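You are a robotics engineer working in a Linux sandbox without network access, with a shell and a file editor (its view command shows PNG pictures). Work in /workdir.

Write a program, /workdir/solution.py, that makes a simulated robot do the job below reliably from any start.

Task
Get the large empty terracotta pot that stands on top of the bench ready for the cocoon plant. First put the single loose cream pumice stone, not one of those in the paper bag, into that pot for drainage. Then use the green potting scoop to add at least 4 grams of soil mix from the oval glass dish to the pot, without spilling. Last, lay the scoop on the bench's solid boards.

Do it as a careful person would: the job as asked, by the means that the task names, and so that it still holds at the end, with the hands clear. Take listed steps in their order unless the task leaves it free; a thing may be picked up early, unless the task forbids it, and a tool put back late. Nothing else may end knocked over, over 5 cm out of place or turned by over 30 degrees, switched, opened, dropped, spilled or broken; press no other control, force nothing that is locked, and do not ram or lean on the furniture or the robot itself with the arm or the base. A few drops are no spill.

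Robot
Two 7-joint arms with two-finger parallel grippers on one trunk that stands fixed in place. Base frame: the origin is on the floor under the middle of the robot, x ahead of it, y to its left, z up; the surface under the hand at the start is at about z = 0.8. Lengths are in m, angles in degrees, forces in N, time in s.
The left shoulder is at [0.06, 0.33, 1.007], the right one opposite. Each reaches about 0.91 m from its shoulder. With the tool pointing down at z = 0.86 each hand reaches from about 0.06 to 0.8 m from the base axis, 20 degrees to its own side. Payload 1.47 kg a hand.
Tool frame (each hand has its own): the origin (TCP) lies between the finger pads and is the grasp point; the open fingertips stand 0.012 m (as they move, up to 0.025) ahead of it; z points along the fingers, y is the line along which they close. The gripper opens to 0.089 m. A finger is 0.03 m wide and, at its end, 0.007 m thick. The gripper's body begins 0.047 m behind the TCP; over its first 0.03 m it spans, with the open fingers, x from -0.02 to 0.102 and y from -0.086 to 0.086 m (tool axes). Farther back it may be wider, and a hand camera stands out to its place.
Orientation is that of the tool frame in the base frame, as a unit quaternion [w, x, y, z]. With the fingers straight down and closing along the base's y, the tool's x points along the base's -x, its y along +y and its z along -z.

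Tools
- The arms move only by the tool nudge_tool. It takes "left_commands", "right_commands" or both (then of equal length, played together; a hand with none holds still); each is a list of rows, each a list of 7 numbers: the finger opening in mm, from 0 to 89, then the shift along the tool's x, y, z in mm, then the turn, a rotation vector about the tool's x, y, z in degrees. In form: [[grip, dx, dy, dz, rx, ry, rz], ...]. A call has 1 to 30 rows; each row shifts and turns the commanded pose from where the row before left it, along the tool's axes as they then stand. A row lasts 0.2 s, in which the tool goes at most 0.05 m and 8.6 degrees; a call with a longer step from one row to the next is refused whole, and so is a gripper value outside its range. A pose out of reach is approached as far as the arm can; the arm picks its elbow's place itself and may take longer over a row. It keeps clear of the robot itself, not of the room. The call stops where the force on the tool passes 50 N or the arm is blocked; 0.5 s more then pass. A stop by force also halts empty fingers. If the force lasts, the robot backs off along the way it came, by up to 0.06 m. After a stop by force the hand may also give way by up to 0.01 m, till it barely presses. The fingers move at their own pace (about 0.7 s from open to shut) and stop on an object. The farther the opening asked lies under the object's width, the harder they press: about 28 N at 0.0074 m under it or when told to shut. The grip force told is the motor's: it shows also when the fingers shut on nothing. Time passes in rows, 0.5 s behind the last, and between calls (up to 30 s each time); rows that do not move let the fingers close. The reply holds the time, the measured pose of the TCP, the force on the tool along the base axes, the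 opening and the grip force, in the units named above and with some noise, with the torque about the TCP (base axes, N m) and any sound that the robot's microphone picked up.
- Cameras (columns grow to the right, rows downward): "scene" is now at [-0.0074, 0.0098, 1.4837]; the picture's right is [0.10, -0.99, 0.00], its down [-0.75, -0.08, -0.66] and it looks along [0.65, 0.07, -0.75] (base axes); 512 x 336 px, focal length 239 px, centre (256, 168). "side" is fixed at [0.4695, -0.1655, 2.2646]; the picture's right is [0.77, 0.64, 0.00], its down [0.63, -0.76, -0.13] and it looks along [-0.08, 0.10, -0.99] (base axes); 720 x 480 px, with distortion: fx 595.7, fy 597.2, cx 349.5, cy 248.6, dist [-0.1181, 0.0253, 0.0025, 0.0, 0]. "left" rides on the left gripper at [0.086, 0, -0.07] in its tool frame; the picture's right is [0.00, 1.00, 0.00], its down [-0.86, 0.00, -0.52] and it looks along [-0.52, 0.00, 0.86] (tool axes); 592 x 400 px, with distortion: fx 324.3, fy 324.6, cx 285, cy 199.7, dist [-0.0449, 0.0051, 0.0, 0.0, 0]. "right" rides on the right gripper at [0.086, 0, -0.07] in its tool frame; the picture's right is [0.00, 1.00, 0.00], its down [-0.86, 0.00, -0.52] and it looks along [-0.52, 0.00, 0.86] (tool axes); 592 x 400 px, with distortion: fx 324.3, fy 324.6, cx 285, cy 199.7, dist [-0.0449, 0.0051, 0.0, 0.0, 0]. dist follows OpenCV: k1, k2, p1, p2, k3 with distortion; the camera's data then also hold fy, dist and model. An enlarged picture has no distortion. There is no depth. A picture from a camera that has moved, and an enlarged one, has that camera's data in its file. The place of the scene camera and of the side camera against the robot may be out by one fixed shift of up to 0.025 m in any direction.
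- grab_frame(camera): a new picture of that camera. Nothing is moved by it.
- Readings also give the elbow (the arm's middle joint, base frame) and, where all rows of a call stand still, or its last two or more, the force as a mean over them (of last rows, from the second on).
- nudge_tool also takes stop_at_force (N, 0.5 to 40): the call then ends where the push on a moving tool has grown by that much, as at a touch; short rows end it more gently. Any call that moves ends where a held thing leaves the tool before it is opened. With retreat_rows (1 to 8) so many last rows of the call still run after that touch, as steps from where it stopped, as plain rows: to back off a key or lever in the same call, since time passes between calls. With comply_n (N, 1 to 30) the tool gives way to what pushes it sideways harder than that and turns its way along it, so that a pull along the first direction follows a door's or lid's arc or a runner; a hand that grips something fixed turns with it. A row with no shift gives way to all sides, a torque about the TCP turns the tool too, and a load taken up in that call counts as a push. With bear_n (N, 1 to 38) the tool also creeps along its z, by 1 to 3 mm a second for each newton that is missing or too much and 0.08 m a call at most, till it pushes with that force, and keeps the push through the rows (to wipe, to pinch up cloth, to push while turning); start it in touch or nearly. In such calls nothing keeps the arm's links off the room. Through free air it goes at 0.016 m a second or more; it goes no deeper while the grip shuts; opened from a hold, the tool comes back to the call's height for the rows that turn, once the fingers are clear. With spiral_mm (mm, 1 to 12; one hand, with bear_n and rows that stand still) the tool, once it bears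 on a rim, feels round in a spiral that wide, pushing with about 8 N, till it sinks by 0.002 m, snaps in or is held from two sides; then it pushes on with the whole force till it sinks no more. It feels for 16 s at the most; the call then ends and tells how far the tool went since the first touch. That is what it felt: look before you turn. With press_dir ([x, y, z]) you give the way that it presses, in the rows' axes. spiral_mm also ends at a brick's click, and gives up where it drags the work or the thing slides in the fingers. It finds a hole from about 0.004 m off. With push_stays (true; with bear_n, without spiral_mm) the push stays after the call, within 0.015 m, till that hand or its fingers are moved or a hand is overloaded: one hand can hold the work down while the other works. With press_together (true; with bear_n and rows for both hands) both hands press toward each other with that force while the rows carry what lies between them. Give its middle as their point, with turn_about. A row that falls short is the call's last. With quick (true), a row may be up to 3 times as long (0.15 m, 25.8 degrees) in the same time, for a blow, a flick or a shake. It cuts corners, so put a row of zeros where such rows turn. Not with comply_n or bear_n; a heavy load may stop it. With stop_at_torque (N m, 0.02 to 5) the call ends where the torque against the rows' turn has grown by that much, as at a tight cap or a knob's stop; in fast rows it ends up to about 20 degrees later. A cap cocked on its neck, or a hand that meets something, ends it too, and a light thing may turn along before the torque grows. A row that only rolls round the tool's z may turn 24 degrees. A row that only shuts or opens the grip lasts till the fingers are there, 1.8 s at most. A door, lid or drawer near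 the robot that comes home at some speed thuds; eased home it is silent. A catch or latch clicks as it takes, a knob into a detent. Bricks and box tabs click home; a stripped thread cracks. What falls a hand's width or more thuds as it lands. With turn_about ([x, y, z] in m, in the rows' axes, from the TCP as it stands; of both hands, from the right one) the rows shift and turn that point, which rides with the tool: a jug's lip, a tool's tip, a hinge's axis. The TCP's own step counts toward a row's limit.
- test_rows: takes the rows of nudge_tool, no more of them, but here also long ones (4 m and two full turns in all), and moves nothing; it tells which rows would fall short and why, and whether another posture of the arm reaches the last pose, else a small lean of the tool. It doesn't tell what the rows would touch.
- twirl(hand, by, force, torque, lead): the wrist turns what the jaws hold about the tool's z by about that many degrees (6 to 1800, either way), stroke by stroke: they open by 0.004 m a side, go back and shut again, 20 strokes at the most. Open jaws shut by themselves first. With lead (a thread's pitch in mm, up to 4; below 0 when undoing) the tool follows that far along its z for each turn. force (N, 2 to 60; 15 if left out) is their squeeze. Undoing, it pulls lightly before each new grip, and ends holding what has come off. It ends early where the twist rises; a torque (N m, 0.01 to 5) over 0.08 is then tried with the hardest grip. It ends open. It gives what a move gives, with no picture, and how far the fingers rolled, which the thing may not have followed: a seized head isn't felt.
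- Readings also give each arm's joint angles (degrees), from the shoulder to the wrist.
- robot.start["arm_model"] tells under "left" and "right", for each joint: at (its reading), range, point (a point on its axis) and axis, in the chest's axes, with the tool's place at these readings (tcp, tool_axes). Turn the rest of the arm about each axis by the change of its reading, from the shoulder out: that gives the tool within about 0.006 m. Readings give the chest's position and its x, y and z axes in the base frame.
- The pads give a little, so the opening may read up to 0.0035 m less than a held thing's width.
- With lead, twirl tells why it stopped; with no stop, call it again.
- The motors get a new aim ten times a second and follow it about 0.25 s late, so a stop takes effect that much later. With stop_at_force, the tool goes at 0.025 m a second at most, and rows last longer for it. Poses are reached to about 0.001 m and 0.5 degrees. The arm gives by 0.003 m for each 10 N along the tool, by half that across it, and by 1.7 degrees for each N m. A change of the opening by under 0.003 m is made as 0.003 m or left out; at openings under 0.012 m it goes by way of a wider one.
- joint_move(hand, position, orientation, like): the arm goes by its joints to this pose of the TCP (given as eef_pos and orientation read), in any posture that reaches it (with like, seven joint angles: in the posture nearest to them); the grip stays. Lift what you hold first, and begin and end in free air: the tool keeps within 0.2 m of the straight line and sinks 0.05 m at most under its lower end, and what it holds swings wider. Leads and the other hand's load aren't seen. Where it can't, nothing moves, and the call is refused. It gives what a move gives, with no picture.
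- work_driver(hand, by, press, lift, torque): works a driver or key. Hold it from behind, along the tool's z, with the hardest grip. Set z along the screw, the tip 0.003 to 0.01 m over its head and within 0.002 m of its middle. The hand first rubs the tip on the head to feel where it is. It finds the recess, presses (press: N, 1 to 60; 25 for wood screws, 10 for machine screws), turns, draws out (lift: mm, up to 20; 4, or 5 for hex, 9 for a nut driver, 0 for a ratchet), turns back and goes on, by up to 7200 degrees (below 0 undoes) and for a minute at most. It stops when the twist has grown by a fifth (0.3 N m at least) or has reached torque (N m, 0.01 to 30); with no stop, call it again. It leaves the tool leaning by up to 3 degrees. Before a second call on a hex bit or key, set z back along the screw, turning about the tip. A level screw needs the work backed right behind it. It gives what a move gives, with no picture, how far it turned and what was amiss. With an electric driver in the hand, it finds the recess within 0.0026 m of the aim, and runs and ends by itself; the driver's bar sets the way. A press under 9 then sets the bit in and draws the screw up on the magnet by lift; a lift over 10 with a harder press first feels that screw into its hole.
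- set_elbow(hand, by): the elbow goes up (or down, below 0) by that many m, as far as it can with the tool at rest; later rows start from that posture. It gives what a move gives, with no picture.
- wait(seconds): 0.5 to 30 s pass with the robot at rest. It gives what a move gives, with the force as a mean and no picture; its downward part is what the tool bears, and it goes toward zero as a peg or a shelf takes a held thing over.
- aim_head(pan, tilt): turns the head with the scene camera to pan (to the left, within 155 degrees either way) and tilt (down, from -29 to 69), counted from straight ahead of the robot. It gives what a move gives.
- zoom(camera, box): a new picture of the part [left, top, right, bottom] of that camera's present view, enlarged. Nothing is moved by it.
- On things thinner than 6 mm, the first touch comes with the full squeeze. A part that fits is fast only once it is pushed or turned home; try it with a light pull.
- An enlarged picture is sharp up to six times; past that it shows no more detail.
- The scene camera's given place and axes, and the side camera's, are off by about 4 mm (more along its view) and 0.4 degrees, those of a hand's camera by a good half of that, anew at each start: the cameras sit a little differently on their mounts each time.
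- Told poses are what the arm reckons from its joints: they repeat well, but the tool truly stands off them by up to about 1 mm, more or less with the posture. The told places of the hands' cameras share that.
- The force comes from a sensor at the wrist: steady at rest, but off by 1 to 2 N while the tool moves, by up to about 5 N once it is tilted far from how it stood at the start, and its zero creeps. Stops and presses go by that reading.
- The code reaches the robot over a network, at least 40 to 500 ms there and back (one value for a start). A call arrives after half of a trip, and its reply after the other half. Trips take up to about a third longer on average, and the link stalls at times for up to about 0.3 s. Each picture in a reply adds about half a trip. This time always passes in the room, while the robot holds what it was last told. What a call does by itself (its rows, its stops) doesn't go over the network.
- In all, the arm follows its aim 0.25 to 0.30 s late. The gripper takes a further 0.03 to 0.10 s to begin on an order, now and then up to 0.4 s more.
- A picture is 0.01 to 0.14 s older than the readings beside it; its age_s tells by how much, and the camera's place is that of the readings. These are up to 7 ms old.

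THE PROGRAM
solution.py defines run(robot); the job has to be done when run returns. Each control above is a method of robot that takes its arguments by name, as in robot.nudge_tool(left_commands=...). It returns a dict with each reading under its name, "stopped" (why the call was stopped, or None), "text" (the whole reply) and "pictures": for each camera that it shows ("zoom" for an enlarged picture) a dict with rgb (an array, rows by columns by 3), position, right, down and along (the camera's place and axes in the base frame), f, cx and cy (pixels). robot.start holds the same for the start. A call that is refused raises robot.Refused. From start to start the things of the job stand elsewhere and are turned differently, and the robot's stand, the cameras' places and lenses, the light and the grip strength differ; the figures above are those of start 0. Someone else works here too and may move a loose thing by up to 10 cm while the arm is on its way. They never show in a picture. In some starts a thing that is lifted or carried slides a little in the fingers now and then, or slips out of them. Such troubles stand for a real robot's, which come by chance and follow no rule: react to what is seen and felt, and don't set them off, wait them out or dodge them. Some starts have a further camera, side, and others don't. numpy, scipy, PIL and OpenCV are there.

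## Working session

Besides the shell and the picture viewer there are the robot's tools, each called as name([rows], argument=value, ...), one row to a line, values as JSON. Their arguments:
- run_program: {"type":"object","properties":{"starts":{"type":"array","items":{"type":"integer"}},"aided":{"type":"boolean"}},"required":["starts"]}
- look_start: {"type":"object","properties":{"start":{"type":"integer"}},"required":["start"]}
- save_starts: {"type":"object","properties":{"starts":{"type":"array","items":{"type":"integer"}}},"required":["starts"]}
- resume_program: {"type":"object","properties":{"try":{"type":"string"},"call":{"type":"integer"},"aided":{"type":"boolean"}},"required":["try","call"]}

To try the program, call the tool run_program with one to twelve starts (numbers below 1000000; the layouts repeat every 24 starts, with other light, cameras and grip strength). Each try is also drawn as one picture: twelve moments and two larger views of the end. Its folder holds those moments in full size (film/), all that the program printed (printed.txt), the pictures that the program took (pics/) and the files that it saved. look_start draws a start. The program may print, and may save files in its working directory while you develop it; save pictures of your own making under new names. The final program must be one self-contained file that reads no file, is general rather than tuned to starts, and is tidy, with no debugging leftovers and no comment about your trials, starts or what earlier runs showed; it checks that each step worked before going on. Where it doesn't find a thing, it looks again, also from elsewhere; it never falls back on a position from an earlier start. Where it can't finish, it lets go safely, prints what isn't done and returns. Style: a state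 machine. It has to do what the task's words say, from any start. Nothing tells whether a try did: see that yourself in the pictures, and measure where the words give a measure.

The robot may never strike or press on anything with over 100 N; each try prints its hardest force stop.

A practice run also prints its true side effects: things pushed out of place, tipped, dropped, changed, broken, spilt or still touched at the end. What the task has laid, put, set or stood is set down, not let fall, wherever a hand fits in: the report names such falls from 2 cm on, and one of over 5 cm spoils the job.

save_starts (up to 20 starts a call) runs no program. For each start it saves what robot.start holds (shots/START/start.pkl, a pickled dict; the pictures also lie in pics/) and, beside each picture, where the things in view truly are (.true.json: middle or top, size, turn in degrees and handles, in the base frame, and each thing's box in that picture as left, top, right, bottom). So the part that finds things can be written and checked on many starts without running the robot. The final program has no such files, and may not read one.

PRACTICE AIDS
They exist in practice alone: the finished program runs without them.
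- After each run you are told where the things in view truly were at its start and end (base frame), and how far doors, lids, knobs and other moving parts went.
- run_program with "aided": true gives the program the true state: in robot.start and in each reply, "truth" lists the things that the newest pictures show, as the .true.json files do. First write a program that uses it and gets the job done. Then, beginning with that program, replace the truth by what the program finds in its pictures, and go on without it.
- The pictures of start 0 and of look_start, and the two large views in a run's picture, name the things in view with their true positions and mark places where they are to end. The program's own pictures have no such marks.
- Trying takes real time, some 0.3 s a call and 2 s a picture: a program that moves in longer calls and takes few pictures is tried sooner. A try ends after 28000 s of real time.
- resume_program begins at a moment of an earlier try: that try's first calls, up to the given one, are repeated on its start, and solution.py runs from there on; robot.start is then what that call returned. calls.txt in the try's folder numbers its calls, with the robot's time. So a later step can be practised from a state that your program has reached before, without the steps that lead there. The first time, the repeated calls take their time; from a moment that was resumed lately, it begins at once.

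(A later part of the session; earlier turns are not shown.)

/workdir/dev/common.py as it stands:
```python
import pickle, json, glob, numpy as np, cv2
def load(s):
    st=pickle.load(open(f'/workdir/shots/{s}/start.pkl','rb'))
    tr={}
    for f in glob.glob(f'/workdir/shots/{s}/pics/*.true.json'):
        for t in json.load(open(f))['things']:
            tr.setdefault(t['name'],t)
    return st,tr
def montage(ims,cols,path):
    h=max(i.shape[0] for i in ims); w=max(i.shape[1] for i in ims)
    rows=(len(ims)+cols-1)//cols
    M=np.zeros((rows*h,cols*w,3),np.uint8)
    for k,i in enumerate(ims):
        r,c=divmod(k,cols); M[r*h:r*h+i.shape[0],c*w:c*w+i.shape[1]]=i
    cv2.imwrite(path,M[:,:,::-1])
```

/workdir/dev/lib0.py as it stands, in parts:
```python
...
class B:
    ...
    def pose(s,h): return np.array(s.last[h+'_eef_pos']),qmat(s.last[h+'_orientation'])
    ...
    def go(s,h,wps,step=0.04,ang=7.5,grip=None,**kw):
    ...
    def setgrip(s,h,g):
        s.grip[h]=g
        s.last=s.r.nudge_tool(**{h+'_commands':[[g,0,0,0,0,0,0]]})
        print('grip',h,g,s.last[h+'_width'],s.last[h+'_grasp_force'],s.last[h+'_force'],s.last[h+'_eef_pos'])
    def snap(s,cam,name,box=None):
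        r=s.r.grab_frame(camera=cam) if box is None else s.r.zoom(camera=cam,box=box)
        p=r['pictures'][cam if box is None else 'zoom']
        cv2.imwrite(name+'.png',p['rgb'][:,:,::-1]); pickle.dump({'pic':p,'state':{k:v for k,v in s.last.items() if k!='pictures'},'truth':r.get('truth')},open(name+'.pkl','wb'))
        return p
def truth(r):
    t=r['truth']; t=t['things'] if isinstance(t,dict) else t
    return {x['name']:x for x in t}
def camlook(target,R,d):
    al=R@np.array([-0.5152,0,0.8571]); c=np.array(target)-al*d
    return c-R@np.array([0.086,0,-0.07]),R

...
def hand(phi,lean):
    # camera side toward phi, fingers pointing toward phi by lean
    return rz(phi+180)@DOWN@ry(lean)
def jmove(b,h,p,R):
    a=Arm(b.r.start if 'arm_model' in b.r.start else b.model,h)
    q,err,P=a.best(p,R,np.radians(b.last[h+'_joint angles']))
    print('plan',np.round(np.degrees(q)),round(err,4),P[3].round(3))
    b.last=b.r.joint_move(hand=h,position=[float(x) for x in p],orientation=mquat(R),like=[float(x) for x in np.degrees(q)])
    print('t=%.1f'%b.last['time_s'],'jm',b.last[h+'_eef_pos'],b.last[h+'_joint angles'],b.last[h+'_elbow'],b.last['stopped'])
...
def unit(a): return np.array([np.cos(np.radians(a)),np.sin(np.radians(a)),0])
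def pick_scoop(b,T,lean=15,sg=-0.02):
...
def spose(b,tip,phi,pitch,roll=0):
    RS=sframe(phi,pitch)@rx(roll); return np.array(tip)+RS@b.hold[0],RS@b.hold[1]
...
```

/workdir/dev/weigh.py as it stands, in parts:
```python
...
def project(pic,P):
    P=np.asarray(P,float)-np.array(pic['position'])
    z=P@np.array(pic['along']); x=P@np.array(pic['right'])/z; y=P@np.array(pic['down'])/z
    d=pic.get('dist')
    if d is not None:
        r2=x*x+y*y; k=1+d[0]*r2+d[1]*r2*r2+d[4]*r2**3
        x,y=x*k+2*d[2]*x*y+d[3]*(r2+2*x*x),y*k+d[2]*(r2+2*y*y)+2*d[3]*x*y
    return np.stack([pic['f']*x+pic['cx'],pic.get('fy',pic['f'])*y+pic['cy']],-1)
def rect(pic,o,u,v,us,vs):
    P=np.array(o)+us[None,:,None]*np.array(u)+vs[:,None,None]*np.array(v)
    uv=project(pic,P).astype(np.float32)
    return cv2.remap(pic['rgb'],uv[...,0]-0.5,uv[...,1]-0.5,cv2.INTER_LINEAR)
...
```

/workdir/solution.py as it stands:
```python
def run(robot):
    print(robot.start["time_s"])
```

resume_program(try="007_start0", call=20)

```text
start 0: the program ran to its end; ended at 82 s after 14 calls; force stops 0; side effects: clay pot was pushed out of place; picture: runs/010_start0/film.png
truly, at the start (base frame, m): pumice stone middle [0.36, 0.382, 0.811], turned -6.0 degrees; large terracotta pot middle [0.388, -0.229, 0.849], turned -116.0 degrees; green potting scoop middle [0.402, -0.37, 0.804], turned 9.0 degrees; oval glass dish middle [0.39, 0.1, 0.826], turned -90.0 degrees; potting bench top [0.46, 0.05, 0.8], turned -90.0 degrees; cocoon plant leaf middle [0.528, -0.027, 0.805], turned 40.0 degrees; cocoon plant leaf middle [0.583, 0.041, 0.805], turned -70.0 degrees; cream glazed pot middle [0.575, -0.335, 0.858], turned -90.0 degrees
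truly, at the end (base frame, m): pumice stone middle [0.548, 0.716, 0.833], turned -32.0 degrees; large terracotta pot middle [0.566, 0.741, 0.867], turned -116.0 degrees; green potting scoop middle [0.402, -0.37, 0.804], turned 9.0 degrees; oval glass dish middle [0.39, 0.1, 0.826], turned -90.0 degrees; potting bench top [0.46, 0.05, 0.8], turned -90.0 degrees; kitchen scale tare button middle [0.509, 0.74, 0.817], slid to 0.0016 (shut 0.0, open 0.002); kitchen scale middle [0.595, 0.795, 0.809], turned -90.0 degrees; lid middle [0.6, 0.605, 0.894], turned -90.0 degrees; fertiliser jar middle [0.6, 0.605, 0.849], turned -90.0 degrees; pebble cup middle [0.575, -0.495, 0.838], turned -90.0 degrees; cloth drawer middle [0.417, -0.483, 0.705], slid to 0.0 (shut 0.0, open 0.32); cream glazed pot middle [0.575, -0.335, 0.858], turned -90.0 degrees; pot saucer middle [0.575, -0.71, 0.81], turned -90.0 degrees; watering can middle [0.85, 0.71, 0.894], turned -90.0 degrees; label drawer middle [0.417, 0.588, 0.705], slid to 0.0 (shut 0.0, open 0.32)
truly, parts that move: cloth drawer slides from 0 (shut) to 320 (open) mm: 0 at the start, 0 to 0 on the way, 0 at the end; tool drawer slides from 0 (shut) to 320 (open) mm: 0 at the start, 0 to 0 on the way, 0 at the end; kitchen scale tare button slides from 0 (shut) to 2 (open) mm: -0 at the start, -0 to 1.6 on the way, 1.6 at the end; label drawer slides from 0 (shut) to 320 (open) mm: 0 at the start, 0 to 0 on the way, 0 at the end
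plan [46. 26. 15. 78. -7. 77. 61.] 0.0 [0.171 0.197 1.249]
t=36.0 jm [0.3879, -0.1704, 0.9974] [45.5, 25.6, 15.1, 78.8, -6.7, 76.5, 60.7] [0.1711, 0.198, 1.2489] None
t=37.3 left at [ 0.3883 -0.1714  0.9387] err [ 0.3 -0.4  0.7] 0.2 F [-0.2, 0.1, 0.3] w 0.0352 0.0 None [45.2, 27.2, 14.8, 86.1, -7.3, 67.7, 61.2] []
t=39.3 left at [ 0.3879 -0.171   0.8972] err [-0.1  0.  -0.8] 0.2 F [-0.1, 0.1, 0.0] w 0.0352 0.1 None [45.3, 29.0, 14.5, 90.2, -8.0, 61.8, 61.6] []
grip left 0 0.0127 27.9 [0.5, -2.3, 1.8] [0.3876, -0.1723, 0.899]
t=44.2 left at [ 0.3873 -0.1722  1.0268] err [-0.7 -1.2 -1.2] 1.1 F [-0.3, 0.2, -4.7] w 0.012 27.8 None [46.6, 27.0, 14.9, 71.7, -7.3, 83.1, 61.2] []
[-0.01, -0.1, -4.3]
t=65.9 left at [0.5652 0.7882 0.9415] err [0.2 0.2 3.5] 0.3 F [0.0, -0.1, -4.5] w 0.012 28.3 None [-26.3, 53.3, -36.5, 48.2, 28.5, 85.1, -52.7] []
t=68.7 left at [0.5644 0.788  0.9236] err [-0.6  0.  15.6] 0.3 F [0.0, -0.4, -3.7] w 0.012 28.2 stopped in row 9 (left hand): the force on the tool changed by as much as was asked; the commanded pose now lies on the row's line, as far along as the tool got [-25.9, 53.5, -36.0, 50.8, 28.6, 82.9, -53.2] []
grip left 35 0.0348 0.0 [0.0, -0.1, 0.0] [0.5649, 0.7876, 0.9233]
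t=73.4 left at [0.5637 0.7874 0.9961] err [ -1.3  -0.6 -51.9] 0.2 F [-0.1, -0.1, 0.0] w 0.0348 0.0 None [-36.1, 59.7, -30.3, 23.0, 26.2, 99.8, -47.5] []
[-0.08, -0.07, -0.16]
t=81.5 left at [0.493  0.7943 1.0659] err [ 0.6 -0.7  0.2] 0.3 F [-0.4, -0.9, -0.7] w 0.0348 0.0 None [-26.6, 19.5, -34.7, 87.0, 41.3, 64.8, -72.5] []
```

```bash
cd /workdir; cp solution.py dev/weigh.py; printf 'def run(robot):\n    print(robot.start["time_s"])\n' > solution.py
```

```text
(no output)
```

resume_program(try="007_start0", call=45)

```text
start 0: the program ran to its end; ended at 79 s after 0 calls; force stops 0; side effects: spilled 13 ml or g; big spoon is still touched; something was spilt; picture: runs/011_start0/film.png
truly, at the start (base frame, m): pumice stone middle [0.36, 0.382, 0.811], turned -6.0 degrees; large terracotta pot middle [0.388, -0.229, 0.849], turned -116.0 degrees; green potting scoop middle [0.402, -0.37, 0.804], turned 9.0 degrees; oval glass dish middle [0.39, 0.1, 0.826], turned -90.0 degrees; potting bench top [0.46, 0.05, 0.8], turned -90.0 degrees; cocoon plant leaf middle [0.528, -0.027, 0.805], turned 40.0 degrees; cocoon plant leaf middle [0.583, 0.041, 0.805], turned -70.0 degrees; cream glazed pot middle [0.575, -0.335, 0.858], turned -90.0 degrees
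truly, at the end (base frame, m): pumice stone middle [0.37, -0.257, 0.815], turned -33.0 degrees; large terracotta pot middle [0.389, -0.232, 0.849], turned -117.0 degrees; green potting scoop middle [0.372, -0.29, 0.904], turned 76.0 degrees; oval glass dish middle [0.39, 0.1, 0.826], turned -90.0 degrees; potting bench top [0.46, 0.05, 0.8], turned -90.0 degrees; cream glazed pot middle [0.575, -0.335, 0.858], turned -90.0 degrees; shrivelled leaf middle [0.543, -0.182, 0.803], turned -55.0 degrees; cloth drawer middle [0.417, -0.483, 0.705], slid to 0.0 (shut 0.0, open 0.32); pebble cup middle [0.575, -0.495, 0.838], turned -90.0 degrees; sprung prong of the tweezer spoon middle [0.565, 0.261, 0.805], turned to -0.0 degrees (shut 0.0, open 15.0); tweezer spoon middle [0.581, 0.285, 0.805], turned 70.0 degrees; cocoon plant leaf middle [0.572, -0.103, 0.805], turned -140.0 degrees; cocoon plant leaf middle [0.528, -0.027, 0.805], turned 40.0 degrees; fertiliser saucer middle [0.625, 0.44, 0.809], turned -90.0 degrees; cocoon plant leaf middle [0.583, 0.041, 0.805], turned -70.0 degrees; tool drawer middle [0.416, 0.05, 0.705], slid to 0.0 (shut 0.0, open 0.32)
truly, parts that move: cloth drawer slides from 0 (shut) to 320 (open) mm: 0 at the start, 0 to 0 on the way, 0 at the end; tool drawer slides from 0 (shut) to 320 (open) mm: 0 at the start, 0 to 0 on the way, 0 at the end; sprung prong of the tweezer spoon turns from 0 (shut) to 15 (open) degrees: -0 at the start, -0 to -0 on the way, -0 at the end
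78.7
```

View /workdir/runs/010_start0/scale.png

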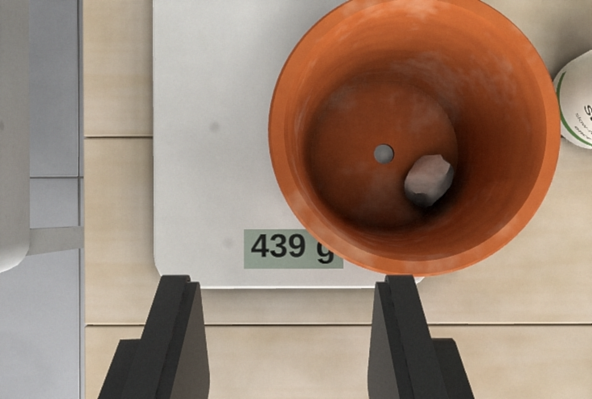

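save_starts(starts=[24,25,26,27,28,29,30,31,32,33,34,35,36,37,38,39,40,41,42,43])

```text
shots/24: start.pkl, pics/000_scene.true.json, pics/000_right.true.json, pics/000_left.true.json, pics/000_side.true.json
shots/25: start.pkl, pics/000_scene.true.json, pics/000_right.true.json, pics/000_left.true.json, pics/000_side.true.json
shots/26: start.pkl, pics/000_scene.true.json, pics/000_right.true.json, pics/000_left.true.json, pics/000_side.true.json
shots/27: start.pkl, pics/000_scene.true.json, pics/000_right.true.json, pics/000_left.true.json, pics/000_side.true.json
shots/28: start.pkl, pics/000_scene.true.json, pics/000_right.true.json, pics/000_left.true.json, pics/000_side.true.json
shots/29: start.pkl, pics/000_scene.true.json, pics/000_right.true.json, pics/000_left.true.json, pics/000_side.true.json
shots/30: start.pkl, pics/000_scene.true.json, pics/000_right.true.json, pics/000_left.true.json, pics/000_side.true.json
shots/31: start.pkl, pics/000_scene.true.json, pics/000_right.true.json, pics/000_left.true.json, pics/000_side.true.json
shots/32: start.pkl, pics/000_scene.true.json, pics/000_right.true.json, pics/000_left.true.json, pics/000_side.true.json
shots/33: start.pkl, pics/000_scene.true.json, pics/000_right.true.json, pics/000_left.true.json, pics/000_side.true.json
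shots/34: start.pkl, pics/000_scene.true.json, pics/000_right.true.json, pics/000_left.true.json, pics/000_side.true.json
shots/35: start.pkl, pics/000_scene.true.json, pics/000_right.true.json, pics/000_left.true.json, pics/000_side.true.json
shots/36: start.pkl, pics/000_scene.true.json, pics/000_right.true.json, pics/000_left.true.json, pics/000_side.true.json
shots/37: start.pkl, pics/000_scene.true.json, pics/000_right.true.json, pics/000_left.true.json, pics/000_side.true.json
shots/38: start.pkl, pics/000_scene.true.json, pics/000_right.true.json, pics/000_left.true.json, pics/000_side.true.json
shots/39: start.pkl, pics/000_scene.true.json, pics/000_right.true.json, pics/000_left.true.json, pics/000_side.true.json
shots/40: start.pkl, pics/000_scene.true.json, pics/000_right.true.json, pics/000_left.true.json, pics/000_side.true.json
shots/41: start.pkl, pics/000_scene.true.json, pics/000_right.true.json, pics/000_left.true.json, pics/000_side.true.json
shots/42: start.pkl, pics/000_scene.true.json, pics/000_right.true.json, pics/000_left.true.json, pics/000_side.true.json
shots/43: start.pkl, pics/000_scene.true.json, pics/000_right.true.json, pics/000_left.true.json, pics/000_side.true.json
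```

save_starts(starts=[44,45,46,47,48,49,50,51,52,53,54,55,56,57,58,59,60,61,62,63])

```text
shots/44: start.pkl, pics/000_scene.true.json, pics/000_right.true.json, pics/000_left.true.json, pics/000_side.true.json
shots/45: start.pkl, pics/000_scene.true.json, pics/000_right.true.json, pics/000_left.true.json, pics/000_side.true.json
shots/46: start.pkl, pics/000_scene.true.json, pics/000_right.true.json, pics/000_left.true.json, pics/000_side.true.json
shots/47: start.pkl, pics/000_scene.true.json, pics/000_right.true.json, pics/000_left.true.json, pics/000_side.true.json
shots/48: start.pkl, pics/000_scene.true.json, pics/000_right.true.json, pics/000_left.true.json, pics/000_side.true.json
shots/49: start.pkl, pics/000_scene.true.json, pics/000_right.true.json, pics/000_left.true.json, pics/000_side.true.json
shots/50: start.pkl, pics/000_scene.true.json, pics/000_right.true.json, pics/000_left.true.json, pics/000_side.true.json
shots/51: start.pkl, pics/000_scene.true.json, pics/000_right.true.json, pics/000_left.true.json, pics/000_side.true.json
shots/52: start.pkl, pics/000_scene.true.json, pics/000_right.true.json, pics/000_left.true.json, pics/000_side.true.json
shots/53: start.pkl, pics/000_scene.true.json, pics/000_right.true.json, pics/000_left.true.json, pics/000_side.true.json
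shots/54: start.pkl, pics/000_scene.true.json, pics/000_right.true.json, pics/000_left.true.json, pics/000_side.true.json
shots/55: start.pkl, pics/000_scene.true.json, pics/000_right.true.json, pics/000_left.true.json, pics/000_side.true.json
shots/56: start.pkl, pics/000_scene.true.json, pics/000_right.true.json, pics/000_left.true.json, pics/000_side.true.json
shots/57: start.pkl, pics/000_scene.true.json, pics/000_right.true.json, pics/000_left.true.json, pics/000_side.true.json
shots/58: start.pkl, pics/000_scene.true.json, pics/000_right.true.json, pics/000_left.true.json, pics/000_side.true.json
shots/59: start.pkl, pics/000_scene.true.json, pics/000_right.true.json, pics/000_left.true.json, pics/000_side.true.json
shots/60: start.pkl, pics/000_scene.true.json, pics/000_right.true.json, pics/000_left.true.json, pics/000_side.true.json
shots/61: start.pkl, pics/000_scene.true.json, pics/000_right.true.json, pics/000_left.true.json, pics/000_side.true.json
shots/62: start.pkl, pics/000_scene.true.json, pics/000_right.true.json, pics/000_left.true.json, pics/000_side.true.json
shots/63: start.pkl, pics/000_scene.true.json, pics/000_right.true.json, pics/000_left.true.json, pics/000_side.true.json
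```

```bash
cd /workdir/dev; cat > t2.py <<'E'
from common import *; from lib0 import *
np.set_printoptions(precision=2,suppress=True,linewidth=200)
def col(p,P,r=1):
    u,v=np.round(project(p,P)-0.5).astype(int)
    if not(r<=u<p['rgb'].shape[1]-r and r<=v<p['rgb'].shape[0]-r): return None
    return p['rgb'][v-r:v+r+1,u-r:u+r+1].reshape(-1,3).mean(0)
def lc(c): c=np.log(np.array(c)+4); return np.array([c[0]-c[1],c[2]-c[1],c[1]])
ims=[]
for s in range(64):
    st,tr=load(s)
    if s>=24:
        t0=load(s%24)[1]
        d=[np.abs(np.array(tr[n]['centre'])-t0[n]['centre']).max() for n in ['pumice stone','large terracotta pot','green potting scoop','oval glass dish']]
    else: d=[0]
    p=st['pictures']['left']
    ben=np.median(rect(p,[0,0,0.8],[0,1,0],[1,0,0],np.arange(-0.2,0.4,0.004),np.arange(0.3,0.6,0.004)).reshape(-1,3),0)
    c=col(p,tr['pumice stone']['centre'],2)
    print(s,max(d),'side' in st['pictures'],st['chest position'][2],tr['potting bench']['top'][2],p['f'],ben,None if c is None else lc(c)-lc(ben))
    if s>=24 and s<48: ims.append(cv2.resize(p['rgb'],None,fx=0.66,fy=0.66,interpolation=cv2.INTER_AREA))
montage(ims,4,'a.png')
E
python3 t2.py
```

```text
0 0 True 1.0069 0.8 324.3 [167. 156. 142.] [-0.02  0.04  0.29]
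1 0 True 1.0069 0.8 324.3 [168. 154. 137.] [-0.02  0.04  0.22]
2 0 True 1.0071 0.8 324.3 [180. 167. 146.] [-0.    0.03  0.22]
3 0 True 1.0068 0.8 324.3 [157. 152. 144.] [-0.03  0.05  0.46]
4 0 True 1.007 0.8 324.3 [132. 133. 128.] [-0.02  0.05  0.42]
5 0 True 1.0069 0.8 324.3 [181. 171. 159.] [-0.03  0.05 -0.03]
6 0 True 1.0071 0.8 324.3 [186. 182. 171.] [-0.01  0.04  0.29]
7 0 True 1.0069 0.8 324.3 [182. 169. 153.] [0.   0.03 0.14]
8 0 True 1.0071 0.8 324.3 [165. 155. 141.] [-0.03  0.05  0.36]
9 0 True 1.0072 0.8 324.3 [161. 150. 131.] [-0.03  0.06  0.2 ]
10 0 True 1.0071 0.8 324.3 [145. 142. 132.] [-0.01  0.03  0.41]
11 0 True 1.007 0.8 324.3 [158. 146. 135.] [-0.04  0.06  0.37]
12 0 True 1.0069 0.8 324.3 [149. 146. 138.] [-0.03  0.06  0.39]
13 0 True 1.0071 0.8 324.3 [154. 137. 119.] [-0.02  0.07  0.26]
14 0 True 1.0071 0.8 324.3 [168. 158. 141.] [-0.01  0.04  0.2 ]
15 0 True 1.007 0.8 324.3 [157. 148. 129.] None
16 0 True 1.007 0.8 324.3 [161. 154. 139.] [-0.02  0.07  0.34]
17 0 True 1.0069 0.8 324.3 [169. 162. 152.] None
18 0 True 1.007 0.8 324.3 [137. 136. 125.] [-0.01  0.04  0.27]
19 0 True 1.0068 0.8 324.3 [139. 131. 124.] None
20 0 True 1.0071 0.8 324.3 [168. 158. 143.] None
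21 0 True 1.0069 0.8 324.3 [167. 156. 137.] None
22 0 True 1.0069 0.8 324.3 [145. 144. 138.] [-0.02  0.04  0.31]
23 0 True 1.007 0.8 324.3 [166. 162. 148.] [-0.02  0.05  0.36]
24 0.0 True 1.007 0.8 324.3 [139. 136. 125.] None
25 0.0 True 1.007 0.8 324.3 [144. 135. 125.] [-0.02  0.04  0.27]
26 0.0 True 1.0069 0.8 324.3 [161. 156. 143.] [-0.    0.04  0.18]
27 0.0 True 1.0072 0.8 324.3 [148. 144. 131.] [-0.02  0.04  0.32]
28 0.0 True 1.007 0.8 324.3 [130. 118. 106.] [-0.04  0.05  0.44]
29 0.0 True 1.0071 0.8 324.3 [150. 147. 136.] None
30 0.0 True 1.0072 0.8 324.3 [145. 141. 135.] [-0.02  0.04  0.26]
31 0.0010000000000000009 True 1.007 0.8 324.3 [139. 135. 128.] [-0.01  0.05  0.15]
32 0.0 True 1.0068 0.8 324.3 [159. 146. 130.] [-0.04  0.06  0.29]
33 0.0 True 1.0071 0.8 324.3 [188. 173. 153.] [-0.04  0.06  0.2 ]
34 0.0 True 1.007 0.8 324.3 [155. 152. 151.] [0.01 0.04 0.37]
35 0.0 True 1.0069 0.8 324.3 [164. 153. 140.] [-0.02  0.06  0.32]
36 0.0 True 1.0071 0.8 324.3 [165. 133. 110.] [-0.05  0.06  0.47]
37 0.0 True 1.0069 0.8 324.3 [170. 156. 138.] [-0.03  0.06  0.3 ]
38 0.0 True 1.0069 0.8 324.3 [158. 144. 124.] [-0.    0.04  0.13]
39 0.0 True 1.0071 0.8 324.3 [178. 163. 149.] None
40 0.0 True 1.007 0.8 324.3 [151. 136. 122.] [-0.05  0.06  0.4 ]
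41 0.0 True 1.007 0.8 324.3 [164. 155. 143.] None
42 0.0 True 1.007 0.8 324.3 [178. 164. 152.] [-0.02  0.04  0.22]
43 0.0 True 1.0069 0.8 324.3 [165. 159. 148.] None
44 0.0 True 1.0069 0.8 324.3 [170. 159. 144.] None
45 0.0 True 1.007 0.8 324.3 [159. 151. 139.] None
46 0.0 True 1.0071 0.8 324.3 [148. 136. 119.] [-0.03  0.05  0.34]
47 0.0 True 1.0071 0.8 324.3 [148. 144. 136.] [-0.03  0.05  0.35]
48 0.0 True 1.007 0.8 324.3 [172. 159. 142.] None
49 0.0 True 1.0071 0.8 324.3 [194. 174. 145.] [-0.    0.05  0.21]
50 0.0 True 1.0071 0.8 324.3 [145. 152. 145.] [0.01 0.03 0.17]
51 0.0 True 1.0072 0.8 324.3 [169. 156. 145.] [-0.03  0.04  0.3 ]
52 0.0 True 1.0071 0.8 324.3 [145. 128. 111.] [-0.03  0.06  0.42]
53 0.0 True 1.0071 0.8 324.3 [176. 166. 152.] None
54 0.0 True 1.0071 0.8 324.3 [175. 160. 144.] [-0.02  0.05  0.26]
55 0.0010000000000000009 True 1.0069 0.8 324.3 [171. 151. 129.] [-0.03  0.05  0.22]
56 0.0 True 1.0071 0.8 324.3 [140. 131. 123.] [-0.04  0.04  0.31]
57 0.0 True 1.007 0.8 324.3 [166. 156. 140.] [-0.02  0.05  0.21]
58 0.0 True 1.0073 0.8 324.3 [168. 154. 140.] [-0.02  0.05  0.2 ]
59 0.0 True 1.0071 0.8 324.3 [172. 157. 144.] [-0.05  0.05  0.29]
60 0.0 True 1.007 0.8 324.3 [156. 148. 136.] [-0.04  0.06  0.37]
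61 0.0 True 1.007 0.8 324.3 [163. 155. 139.] [-0.02  0.05  0.35]
62 0.0 True 1.0069 0.8 324.3 [146. 135. 122.] [-0.01  0.04  0.23]
63 0.0 True 1.0069 0.8 324.3 [152. 145. 133.] None
```

View /workdir/dev/a.png

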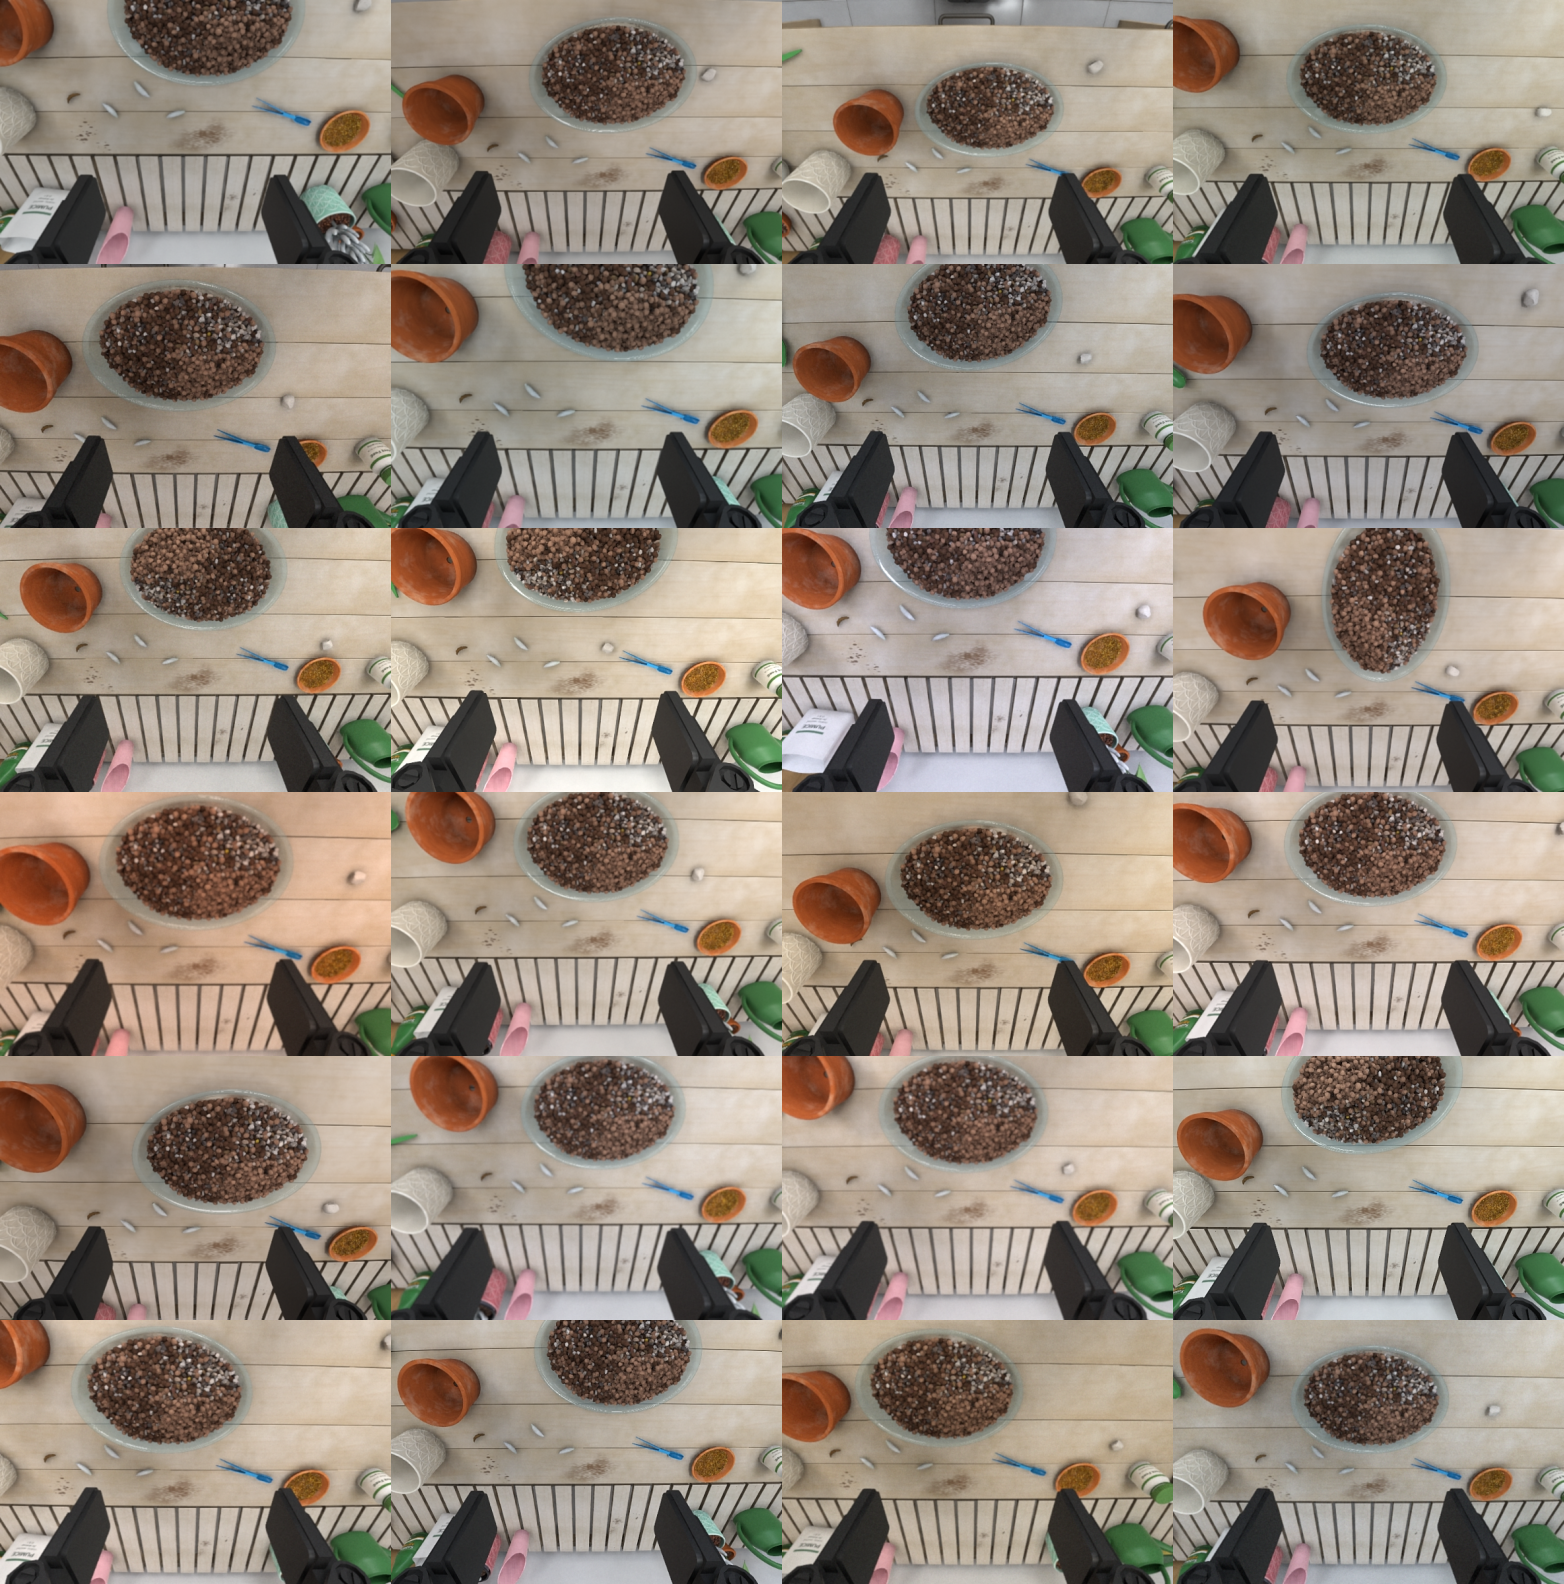

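```bash
cd /workdir; ls runs/007_start0/pics | head -12; cat runs/007_start0/pics/0*zoom.json | head -c 600; echo; cat dev/lib0.py > solution.py; cat >> solution.py <<'E'
def TT(b,cam):
    return truth(b.r.grab_frame(camera=cam))
def show(T,tag):
    print(tag,[(n[:6],T[n]['centre'],T[n]['yaw'],T[n]['tilt']) for n in ['pumice stone','large terracotta pot','green potting scoop','oval glass dish'] if n in T])
def snapT(b,cam,name,box=None):
    b.snap(cam,name,box); T=truth(pickle.load(open(name+'.pkl','rb'))); show(T,name); return T
def run(robot):
    b=B(robot); T=truth(robot.start); show(T,'start')
    jmove(b,'left',[0.5,0.40,1.16],hand(0,5))
    jmove(b,'right',[0.5,-0.36,1.16],hand(0,5))
    b.last=robot.aim_head(pan=0,tilt=55)
    T.update(snapT(b,'scene','scene')); 
    p=robot.start['pictures']['scene']
    T.update(snapT(b,'scene','scenez',[40,90,260,235]))
    T.update(snapT(b,'left','lsurvey')); T.update(snapT(b,'right','rsurvey'))
    for k in range(3):
        st=np.array(T['pumice stone']['centre']); yaw=T['pumice stone']['yaw']
        if k==0:
            R=hand(-30,0); jmove(b,'left',st+[0.01,-0.01,0.13],R)
        else:
            phi=(yaw+30+90)%180-90-30; R=hand(phi,0); b.go('left',[(st+[0,0,0.07],R)],grip=55)
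        T.update(snapT(b,'left','stone%d'%k))
        if k>0 and np.linalg.norm(st-T['pumice stone']['centre'])<0.003: break
    b.go('left',[(np.array([st[0],st[1],0.8+0.008+0.0235]),R)],step=0.01)
    b.setgrip('left',0)
    b.go('left',[(np.array([st[0],st[1],0.96]),R)])
    T.update(snapT(b,'left','stoneheld'))
    pot=np.array(T['large terracotta pot']['centre'])
    R=hand(-55,0)
    b.go('left',[(np.array([pot[0],pot[1],0.96]),R)])
    T.update(snapT(b,'left','pot0')); pot=np.array(T['large terracotta pot']['centre'])
    if b.last['left_width']>0.015:
        b.go('left',[(np.array([pot[0],pot[1],0.96]),R),(np.array([pot[0],pot[1],0.885]),R)])
        b.go('left',[(np.array([pot[0],pot[1],0.864]),R)],step=0.004,stop_at_force=2)
        b.setgrip('left',b.last['left_width']*1000+6)
        b.go('left',[(np.array([pot[0],pot[1],0.96]),R)])
    R=hand(-55,20); p,_=camlook(pot+[0,0,-0.04],R,0.26); b.go('left',[(p,R)],grip=89)
    T.update(snapT(b,'left','pot1'))
    dish=np.array(T['oval glass dish']['centre'])
    R=hand(-30,15)
    for k in range(2):
        p,_=camlook(dish+unit(60)*(0.07*k-0.035),R,0.34); b.go('left',[(p,R)])
        T.update(snapT(b,'left','dish%d'%k))
    jmove(b,'left',[0.4,0.45,1.12],hand(0,0))
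    for k in range(3):
        sc=np.array(T['green potting scoop']['centre']); yaw=T['green potting scoop']['yaw']; R=hand(yaw,5)
        jmove(b,'right',sc+unit(yaw)*0.03+[0,0,0.2],R)
        T.update(snapT(b,'right','scoop%d'%k))
        if np.linalg.norm(sc-T['green potting scoop']['centre'])<0.003: break
    pick_scoop(b,T,5,-0.012)
    T.update(snapT(b,'right','held0'))
    if b.last['right_width']<0.005: return
    phi=80; d=unit(phi); o=np.array([dish[0],dish[1],0.8])-d*0.06
    S=lambda u,z,pi: spose(b,o+d*u+[0,0,z],phi,pi)
    jmove(b,'right',*S(0,0.17,-20))
    T.update(snapT(b,'right','held1'))
    if b.last['right_width']<0.005: return
    b.go('right',[S(0,0.055,-35)])
    b.go('right',[S(0.03,0.028,-35),S(0.055,0.027,-28),S(0.065,0.05,-10),S(0.07,0.09,0)],step=0.006,ang=3)
    T.update(snapT(b,'right','load0'))
    if b.last['right_width']<0.005: return
    S2=lambda pi,ro: spose(b,o+d*0.07+[0,0,0.1],phi,pi,ro)
    b.go('right',[S2(0,18),S2(0,-18),S2(0,18),S2(0,-18),S2(0,0)],ang=6)
    T.update(snapT(b,'right','load1')); pot=np.array(T['large terracotta pot']['centre'])
    if b.last['right_width']<0.005: return
    o2=np.array([pot[0],pot[1],0.898])
    Q=lambda u,z,pi: spose(b,o2+d*u+[0,0,z],phi,pi)
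    b.go('right',[S(0.07,0.14,0),Q(0.03,0.04,0)],step=0.018,ang=2)
    T.update(snapT(b,'right','load2'))
    if b.last['right_width']<0.005: return
    b.go('right',[Q(0.02,0.015,-15),Q(0.01,-0.005,-35),Q(0,-0.015,-55),Q(-0.005,-0.015,-72)],step=0.005,ang=3)
    b.go('right',[Q(0.0,0.03,-60),Q(0.03,0.08,0)])
    T.update(snapT(b,'right','empty'))
    if b.last['right_width']<0.005: return
    tip=sc+unit(yaw)*0.095; tip[2]=0.8195
    jmove(b,'right',*spose(b,tip+[0,0,0.2],yaw,5))
    T.update(snapT(b,'right','lay'))
    b.go('right',[spose(b,tip+[0,0,0.015],yaw,5)])
    b.go('right',[spose(b,tip-[0,0,0.01],yaw,5)],step=0.003,stop_at_force=2)
    b.setgrip('right',26)
    p,R=b.pose('right'); b.go('right',[(p+[0,0,0.2],R)])
    jmove(b,'right',[0.35,-0.5,1.16],hand(0,5))
    R=hand(-55,20); p,_=camlook(pot+[0,0,-0.04],R,0.26); jmove(b,'left',p,R)
    snapT(b,'left','pot2'); snapT(b,'scene','endz',[200,130,400,262])
E
```

```text
000_left.json
000_left.png
000_right.json
000_right.png
000_scene.json
000_scene.png
000_side.json
000_side.png
005_left.json
005_left.png
009_left.json
009_left.png
{"position": [-0.0074, 0.0098, 1.4837], "right": [0.1032, -0.9947, 0.0], "down": [-0.7505, -0.0779, -0.6563], "along": [0.6528, 0.0677, -0.7545], "f": 668.4, "cx": -21.2, "cy": 106.4, "age_s": 0.031}{"position": [0.3904, 0.38, 1.0923], "right": [1.0, -0.0002, -0.0006], "down": [0.0004, -0.625, 0.7806], "along": [-0.0006, -0.7806, -0.625], "f": 712.2, "cx": 295.9, "cy": 198.7, "age_s": 0.027}{"position": [0.3904, 0.3801, 1.0923], "right": [1.0, -0.0002, -0.0006], "down": [0.0004, -0.6249, 0.7807], "along": [-0.0005, -0.7807, -0.6249], "f": 710.9, "cx": 295.9, "cy": 109.5, "age_s": 0.04}{"positi
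```

run_program(starts=[96,97,98,99,100,101,102,103,104,105,106,107], aided=true)

```text
start 96: the program ran to its end; ended at 99 s after 62 calls; force stops 0; side effects: none; picture: runs/014_start96/film.png
truly, at the start (base frame, m): pumice stone middle [0.36, 0.382, 0.811], turned -6.0 degrees; large terracotta pot middle [0.388, -0.229, 0.849], turned -116.0 degrees; green potting scoop middle [0.402, -0.37, 0.804], turned 9.0 degrees; oval glass dish middle [0.39, 0.1, 0.826], turned -90.0 degrees; potting bench top [0.46, 0.05, 0.8], turned -90.0 degrees; cocoon plant leaf middle [0.528, -0.027, 0.805], turned 40.0 degrees; cream glazed pot middle [0.575, -0.335, 0.858], turned -90.0 degrees; cocoon plant leaf middle [0.583, 0.041, 0.805], turned -70.0 degrees; shrivelled leaf middle [0.543, -0.182, 0.803], turned -55.0 degrees; cocoon plant leaf middle [0.572, -0.103, 0.805], turned -140.0 degrees; tool drawer middle [0.416, 0.05, 0.705], slid to 0.0 (shut 0.0, open 0.32); sprung prong of the tweezer spoon middle [0.565, 0.261, 0.805], turned to -0.0 degrees (shut 0.0, open 15.0); pebble cup middle [0.575, -0.495, 0.838], turned -90.0 degrees; tweezer spoon middle [0.581, 0.285, 0.805], turned 70.0 degrees
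truly, at the end (base frame, m): pumice stone middle [0.36, -0.247, 0.815], turned -51.0 degrees; large terracotta pot middle [0.388, -0.229, 0.849], turned -116.0 degrees; green potting scoop middle [0.403, -0.37, 0.804], turned 9.0 degrees; oval glass dish middle [0.39, 0.1, 0.826], turned -90.0 degrees; potting bench top [0.46, 0.05, 0.8], turned -90.0 degrees; shrivelled leaf middle [0.543, -0.182, 0.803], turned -55.0 degrees; cream glazed pot middle [0.575, -0.335, 0.858], turned -90.0 degrees; cocoon plant leaf middle [0.572, -0.103, 0.805], turned -140.0 degrees; cocoon plant leaf middle [0.528, -0.027, 0.805], turned 40.0 degrees; pebble cup middle [0.575, -0.495, 0.838], turned -90.0 degrees; cocoon plant leaf middle [0.583, 0.041, 0.805], turned -70.0 degrees; cloth drawer middle [0.417, -0.483, 0.705], slid to 0.0 (shut 0.0, open 0.32); tool drawer middle [0.416, 0.05, 0.705], slid to 0.0 (shut 0.0, open 0.32)
truly, parts that move: tool drawer slides from 0 (shut) to 320 (open) mm: 0 at the start, 0 to 0 on the way, 0 at the end; sprung prong of the tweezer spoon turns from 0 (shut) to 15 (open) degrees: -0 at the start, -0 to -0 on the way, -0 at the end; label drawer slides from 0 (shut) to 320 (open) mm: 0 at the start, 0 to 0 on the way, 0 at the end; kitchen scale tare button slides from 0 (shut) to 2 (open) mm: -0 at the start, -0 to -0 on the way, -0 at the end; cloth drawer slides from 0 (shut) to 320 (open) mm: 0 at the start, 0 to 0 on the way, 0 at the end
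12.0, -30.7, -7.1, 146.9, -3.7, 63.6, -72.2] []
load2 [('pumice', [0.36, -0.247, 0.815], -51.0, 120), ('large ', [0.388, -0.229, 0.849], -116.0, 0), ('green ', [0.375, -0.295, 0.931], 80.0, 0), ('oval g', [0.39, 0.1, 0.826], -90.0, 0)]
t=80.6 right at [ 0.3855 -0.2507  0.9913] err [ 1.3 -0.8 -0.1] 0.1 F [-0.4, 0.0, -0.7] w 0.0103 23.0 None [21.0, 15.3, 23.5, 113.2, -41.5, 117.4, -27.9] []
t=83.5 right at [ 0.3734 -0.3056  0.9964] err [-0.9  0.3  0.3] 0.4 F [-0.1, 0.2, 0.0] w 0.0103 22.9 None [12.0, -32.1, -6.5, 141.2, -3.2, 70.9, -72.6] []
empty [('pumice', [0.36, -0.247, 0.815], -51.0, 120), ('large ', [0.388, -0.229, 0.849], -116.0, 0), ('green ', [0.376, -0.294, 0.972], 80.0, 0), ('oval g', [0.39, 0.1, 0.826], -90.0, 0)]
plan [ -1. -34.  -6. 138.  -2.  70. -14.] 0.0 [-0.059 -0.334  1.28 ]
t=85.8 jm [0.3877, -0.3729, 1.0284] [-0.6, -33.6, -6.3, 138.2, -2.1, 70.3, -14.3] [-0.059, -0.3341, 1.28] None
lay [('pumice', [0.36, -0.247, 0.815], -51.0, 120), ('large ', [0.388, -0.229, 0.849], -116.0, 0), ('green ', [0.402, -0.371, 1.005], 9.0, 5), ('oval g', [0.39, 0.1, 0.826], -90.0, 0)]
t=88.5 right at [ 0.3886 -0.3715  0.8437] err [0.7 0.6 0.6] 0.1 F [-0.4, 0.2, 0.1] w 0.0103 22.7 None [-0.1, -18.1, -8.5, 159.2, -1.6, 33.8, -16.0] []
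t=90.6 right at [ 0.3891 -0.3723  0.828 ] err [ 1.2 -0.2  9.9] 0.1 F [-0.1, 0.1, 0.3] w 0.0103 22.9 stopped in row 8 (right hand): the force on the tool changed by as much as was asked; the commanded pose now lies on the row's line, as far along as the tool got [0.2, -15.1, -8.8, 159.9, -1.1, 30.2, -16.5] []
grip right 26 0.026 0.0 [-0.1, 0.1, 0.0] [0.3891, -0.3722, 0.8279]
t=93.6 right at [ 0.3871 -0.3724  1.0276] err [-2.  -0.2 -0.3] 0.1 F [0.2, 0.2, -0.2] w 0.026 0.1 None [-0.7, -33.7, -6.2, 138.4, -2.1, 70.2, -14.4] []
plan [-19. -29.  -9. 113.  -2.  91. -27.] 0.0 [-0.032 -0.307  1.289]
t=95.1 jm [0.3502, -0.5003, 1.1604] [-18.3, -28.6, -9.6, 112.5, -2.1, 91.2, -27.0] [-0.0331, -0.3081, 1.289] None
plan [51. 20. 11. 98. -8. 43. 10.] 0.0 [0.145 0.21  1.266]
t=98.0 jm [0.3853, -0.2222, 0.9691] [50.3, 19.5, 11.0, 98.6, -8.3, 42.5, 10.4] [0.1461, 0.2112, 1.2661] None
pot2 [('pumice', [0.36, -0.247, 0.815], -51.0, 120), ('large ', [0.388, -0.229, 0.849], -116.0, 0), ('green ', [0.403, -0.37, 0.804], 9.0, 5), ('oval g', [0.39, 0.1, 0.826], -90.0, 0)]
endz [('pumice', [0.36, -0.247, 0.815], -51.0, 120), ('large ', [0.388, -0.229, 0.849], -116.0, 0), ('green ', [0.403, -0.37, 0.804], 9.0, 5), ('oval g', [0.39, 0.1, 0.826], -90.0, 0)]

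start 97: the program ran to its end; ended at 95 s after 62 calls; force stops 0; side effects: none; picture: runs/014_start97/film.png
truly, at the start (base frame, m): pumice stone middle [0.357, 0.313, 0.811], turned -39.0 degrees; large terracotta pot middle [0.408, -0.222, 0.849], turned 143.0 degrees; green potting scoop middle [0.343, -0.392, 0.804], turned -148.0 degrees; oval glass dish middle [0.361, 0.105, 0.826], turned -88.0 degrees; potting bench top [0.46, 0.05, 0.8], turned -90.0 degrees; cream glazed pot middle [0.575, -0.335, 0.858], turned -90.0 degrees; shrivelled leaf middle [0.543, -0.182, 0.803], turned -55.0 degrees; pebble cup middle [0.575, -0.495, 0.838], turned -90.0 degrees; cocoon plant leaf middle [0.572, -0.103, 0.805], turned -140.0 degrees; cocoon plant leaf middle [0.528, -0.028, 0.805], turned 40.0 degrees
truly, at the end (base frame, m): pumice stone middle [0.383, -0.246, 0.815], turned -34.0 degrees; large terracotta pot middle [0.408, -0.222, 0.849], turned 143.0 degrees; green potting scoop middle [0.351, -0.388, 0.804], turned -148.0 degrees; oval glass dish middle [0.361, 0.105, 0.826], turned -88.0 degrees; potting bench top [0.46, 0.05, 0.8], turned -90.0 degrees; shrivelled leaf middle [0.543, -0.182, 0.803], turned -55.0 degrees; cream glazed pot middle [0.575, -0.335, 0.858], turned -90.0 degrees; cocoon plant leaf middle [0.572, -0.103, 0.805], turned -140.0 degrees; cocoon plant leaf middle [0.528, -0.028, 0.805], turned 40.0 degrees; pebble cup middle [0.575, -0.495, 0.838], turned -90.0 degrees; cocoon plant leaf middle [0.583, 0.041, 0.805], turned -70.0 degrees; tool drawer middle [0.416, 0.05, 0.705], slid to 0.0 (shut 0.0, open 0.32); cloth drawer middle [0.417, -0.483, 0.705], slid to 0.0 (shut 0.0, open 0.32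)
truly, parts that move: sprung prong of the tweezer spoon turns from 0 (shut) to 15 (open) degrees: -0 at the start, -0 to -0 on the way, -0 at the end; tool drawer slides from 0 (shut) to 320 (open) mm: 0 at the start, 0 to 0 on the way, 0 at the end; label drawer slides from 0 (shut) to 320 (open) mm: 0 at the start, 0 to 0 on the way, 0 at the end; cloth drawer slides from 0 (shut) to 320 (open) mm: 0 at the start, 0 to 0 on the way, 0 at the end; kitchen scale tare button slides from 0 (shut) to 2 (open) mm: -0 at the start, -0 to -0 on the way, -0 at the end
13.8, 64.1, -86.5] []
load2 [('pumice', [0.383, -0.246, 0.815], -34.0, 120), ('large ', [0.408, -0.222, 0.849], 143.0, 0), ('green ', [0.394, -0.291, 0.931], 80.0, 2), ('oval g', [0.361, 0.105, 0.826], -88.0, 0)]
t=73.7 right at [ 0.4035 -0.2428  0.9919] err [-0.2  0.4  0.1] 0.2 F [-0.6, -0.2, -0.2] w 0.01 24.9 None [-8.9, 31.1, 61.0, 106.6, -50.7, 130.7, -17.9] []
t=76.4 right at [ 0.3937 -0.3002  0.9958] err [-0.1 -0.9 -0. ] 0.4 F [0.1, -0.3, -0.1] w 0.01 24.8 None [-24.0, -30.8, 24.4, 138.0, 13.1, 70.7, -87.2] []
empty [('pumice', [0.383, -0.246, 0.815], -34.0, 120), ('large ', [0.408, -0.222, 0.849], 143.0, 0), ('green ', [0.395, -0.291, 0.971], 80.0, 1), ('oval g', [0.361, 0.105, 0.826], -88.0, 0)]
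plan [-40. -36.  25. 135.  10.  81. 126.] 0.0 [-0.027 -0.227  1.272]
t=81.6 jm [0.3558, -0.3847, 1.0279] [-40.2, -35.7, 24.7, 135.0, 10.3, 81.5, 126.0] [-0.027, -0.2277, 1.2729] None
lay [('pumice', [0.383, -0.246, 0.815], -34.0, 120), ('large ', [0.408, -0.222, 0.849], 143.0, 0), ('green ', [0.35, -0.388, 1.002], -148.0, 2), ('oval g', [0.361, 0.105, 0.826], -88.0, 0)]
t=83.3 right at [ 0.3565 -0.3839  0.8423] err [ 0.7  0.8 -0.5] 0.2 F [0.1, -0.2, -0.4] w 0.01 25.2 None [-40.8, -21.4, 33.9, 157.0, 12.0, 45.5, 130.1] []
t=85.1 right at [ 0.3559 -0.3854  0.8316] err [ 0.1 -0.7 13.8] 0.1 F [-0.2, -0.1, -0.2] w 0.01 25.4 stopped in row 6 (right hand): the force on the tool changed by as much as was asked; the commanded pose now lies on the row's line, as far along as the tool got [-41.3, -19.5, 34.5, 157.8, 11.3, 42.8, 130.6] []
grip right 26 0.0256 0.1 [-0.2, 0.0, 0.0] [0.356, -0.3854, 0.8315]
t=88.1 right at [ 0.3553 -0.3847  1.0314] err [-0.7  0.7 -0.1] 0.0 F [0.0, -0.1, 0.0] w 0.0256 0.0 None [-39.4, -35.8, 23.9, 134.8, 10.0, 81.8, 126.3] []
plan [-38. -28.   4. 113.   5.  91. -34.] 0.0 [-0.011 -0.271  1.29 ]
t=92.2 jm [0.3498, -0.4998, 1.1599] [-36.7, -28.2, 3.1, 112.6, 4.0, 91.3, -33.7] [-0.012, -0.2731, 1.2901] None
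plan [50. 20. 10. 97. -6. 43.  7.] 0.0 [0.151 0.21  1.264]
t=94.3 jm [0.403, -0.2171, 0.969] [49.1, 20.7, 10.5, 96.7, -7.2, 43.6, 7.8] [0.152, 0.209, 1.263] None
pot2 [('pumice', [0.383, -0.246, 0.815], -34.0, 120), ('large ', [0.408, -0.222, 0.849], 143.0, 0), ('green ', [0.351, -0.388, 0.804], -148.0, 5), ('oval g', [0.361, 0.105, 0.826], -88.0, 0)]
endz [('pumice', [0.383, -0.246, 0.815], -34.0, 120), ('large ', [0.408, -0.222, 0.849], 143.0, 0), ('green ', [0.351, -0.388, 0.804], -148.0, 5), ('oval g', [0.361, 0.105, 0.826], -88.0, 0)]

start 98: the program ran to its end; ended at 51 s after 40 calls; force stops 0; side effects: green potting scoop was let fall 4 cm into its place; picture: runs/014_start98/film.png
truly, at the start (base frame, m): pumice stone middle [0.346, 0.275, 0.811], turned -63.0 degrees; large terracotta pot middle [0.45, -0.2, 0.849], turned -90.0 degrees; green potting scoop middle [0.341, -0.435, 0.804], turned -72.0 degrees; oval glass dish middle [0.44, 0.05, 0.826], turned -90.0 degrees; potting bench top [0.51, 0.0, 0.8], turned -90.0 degrees; cream glazed pot middle [0.625, -0.385, 0.858], turned -90.0 degrees; shrivelled leaf middle [0.593, -0.232, 0.803], turned -55.0 degrees; cocoon plant leaf middle [0.622, -0.153, 0.805], turned -140.0 degrees
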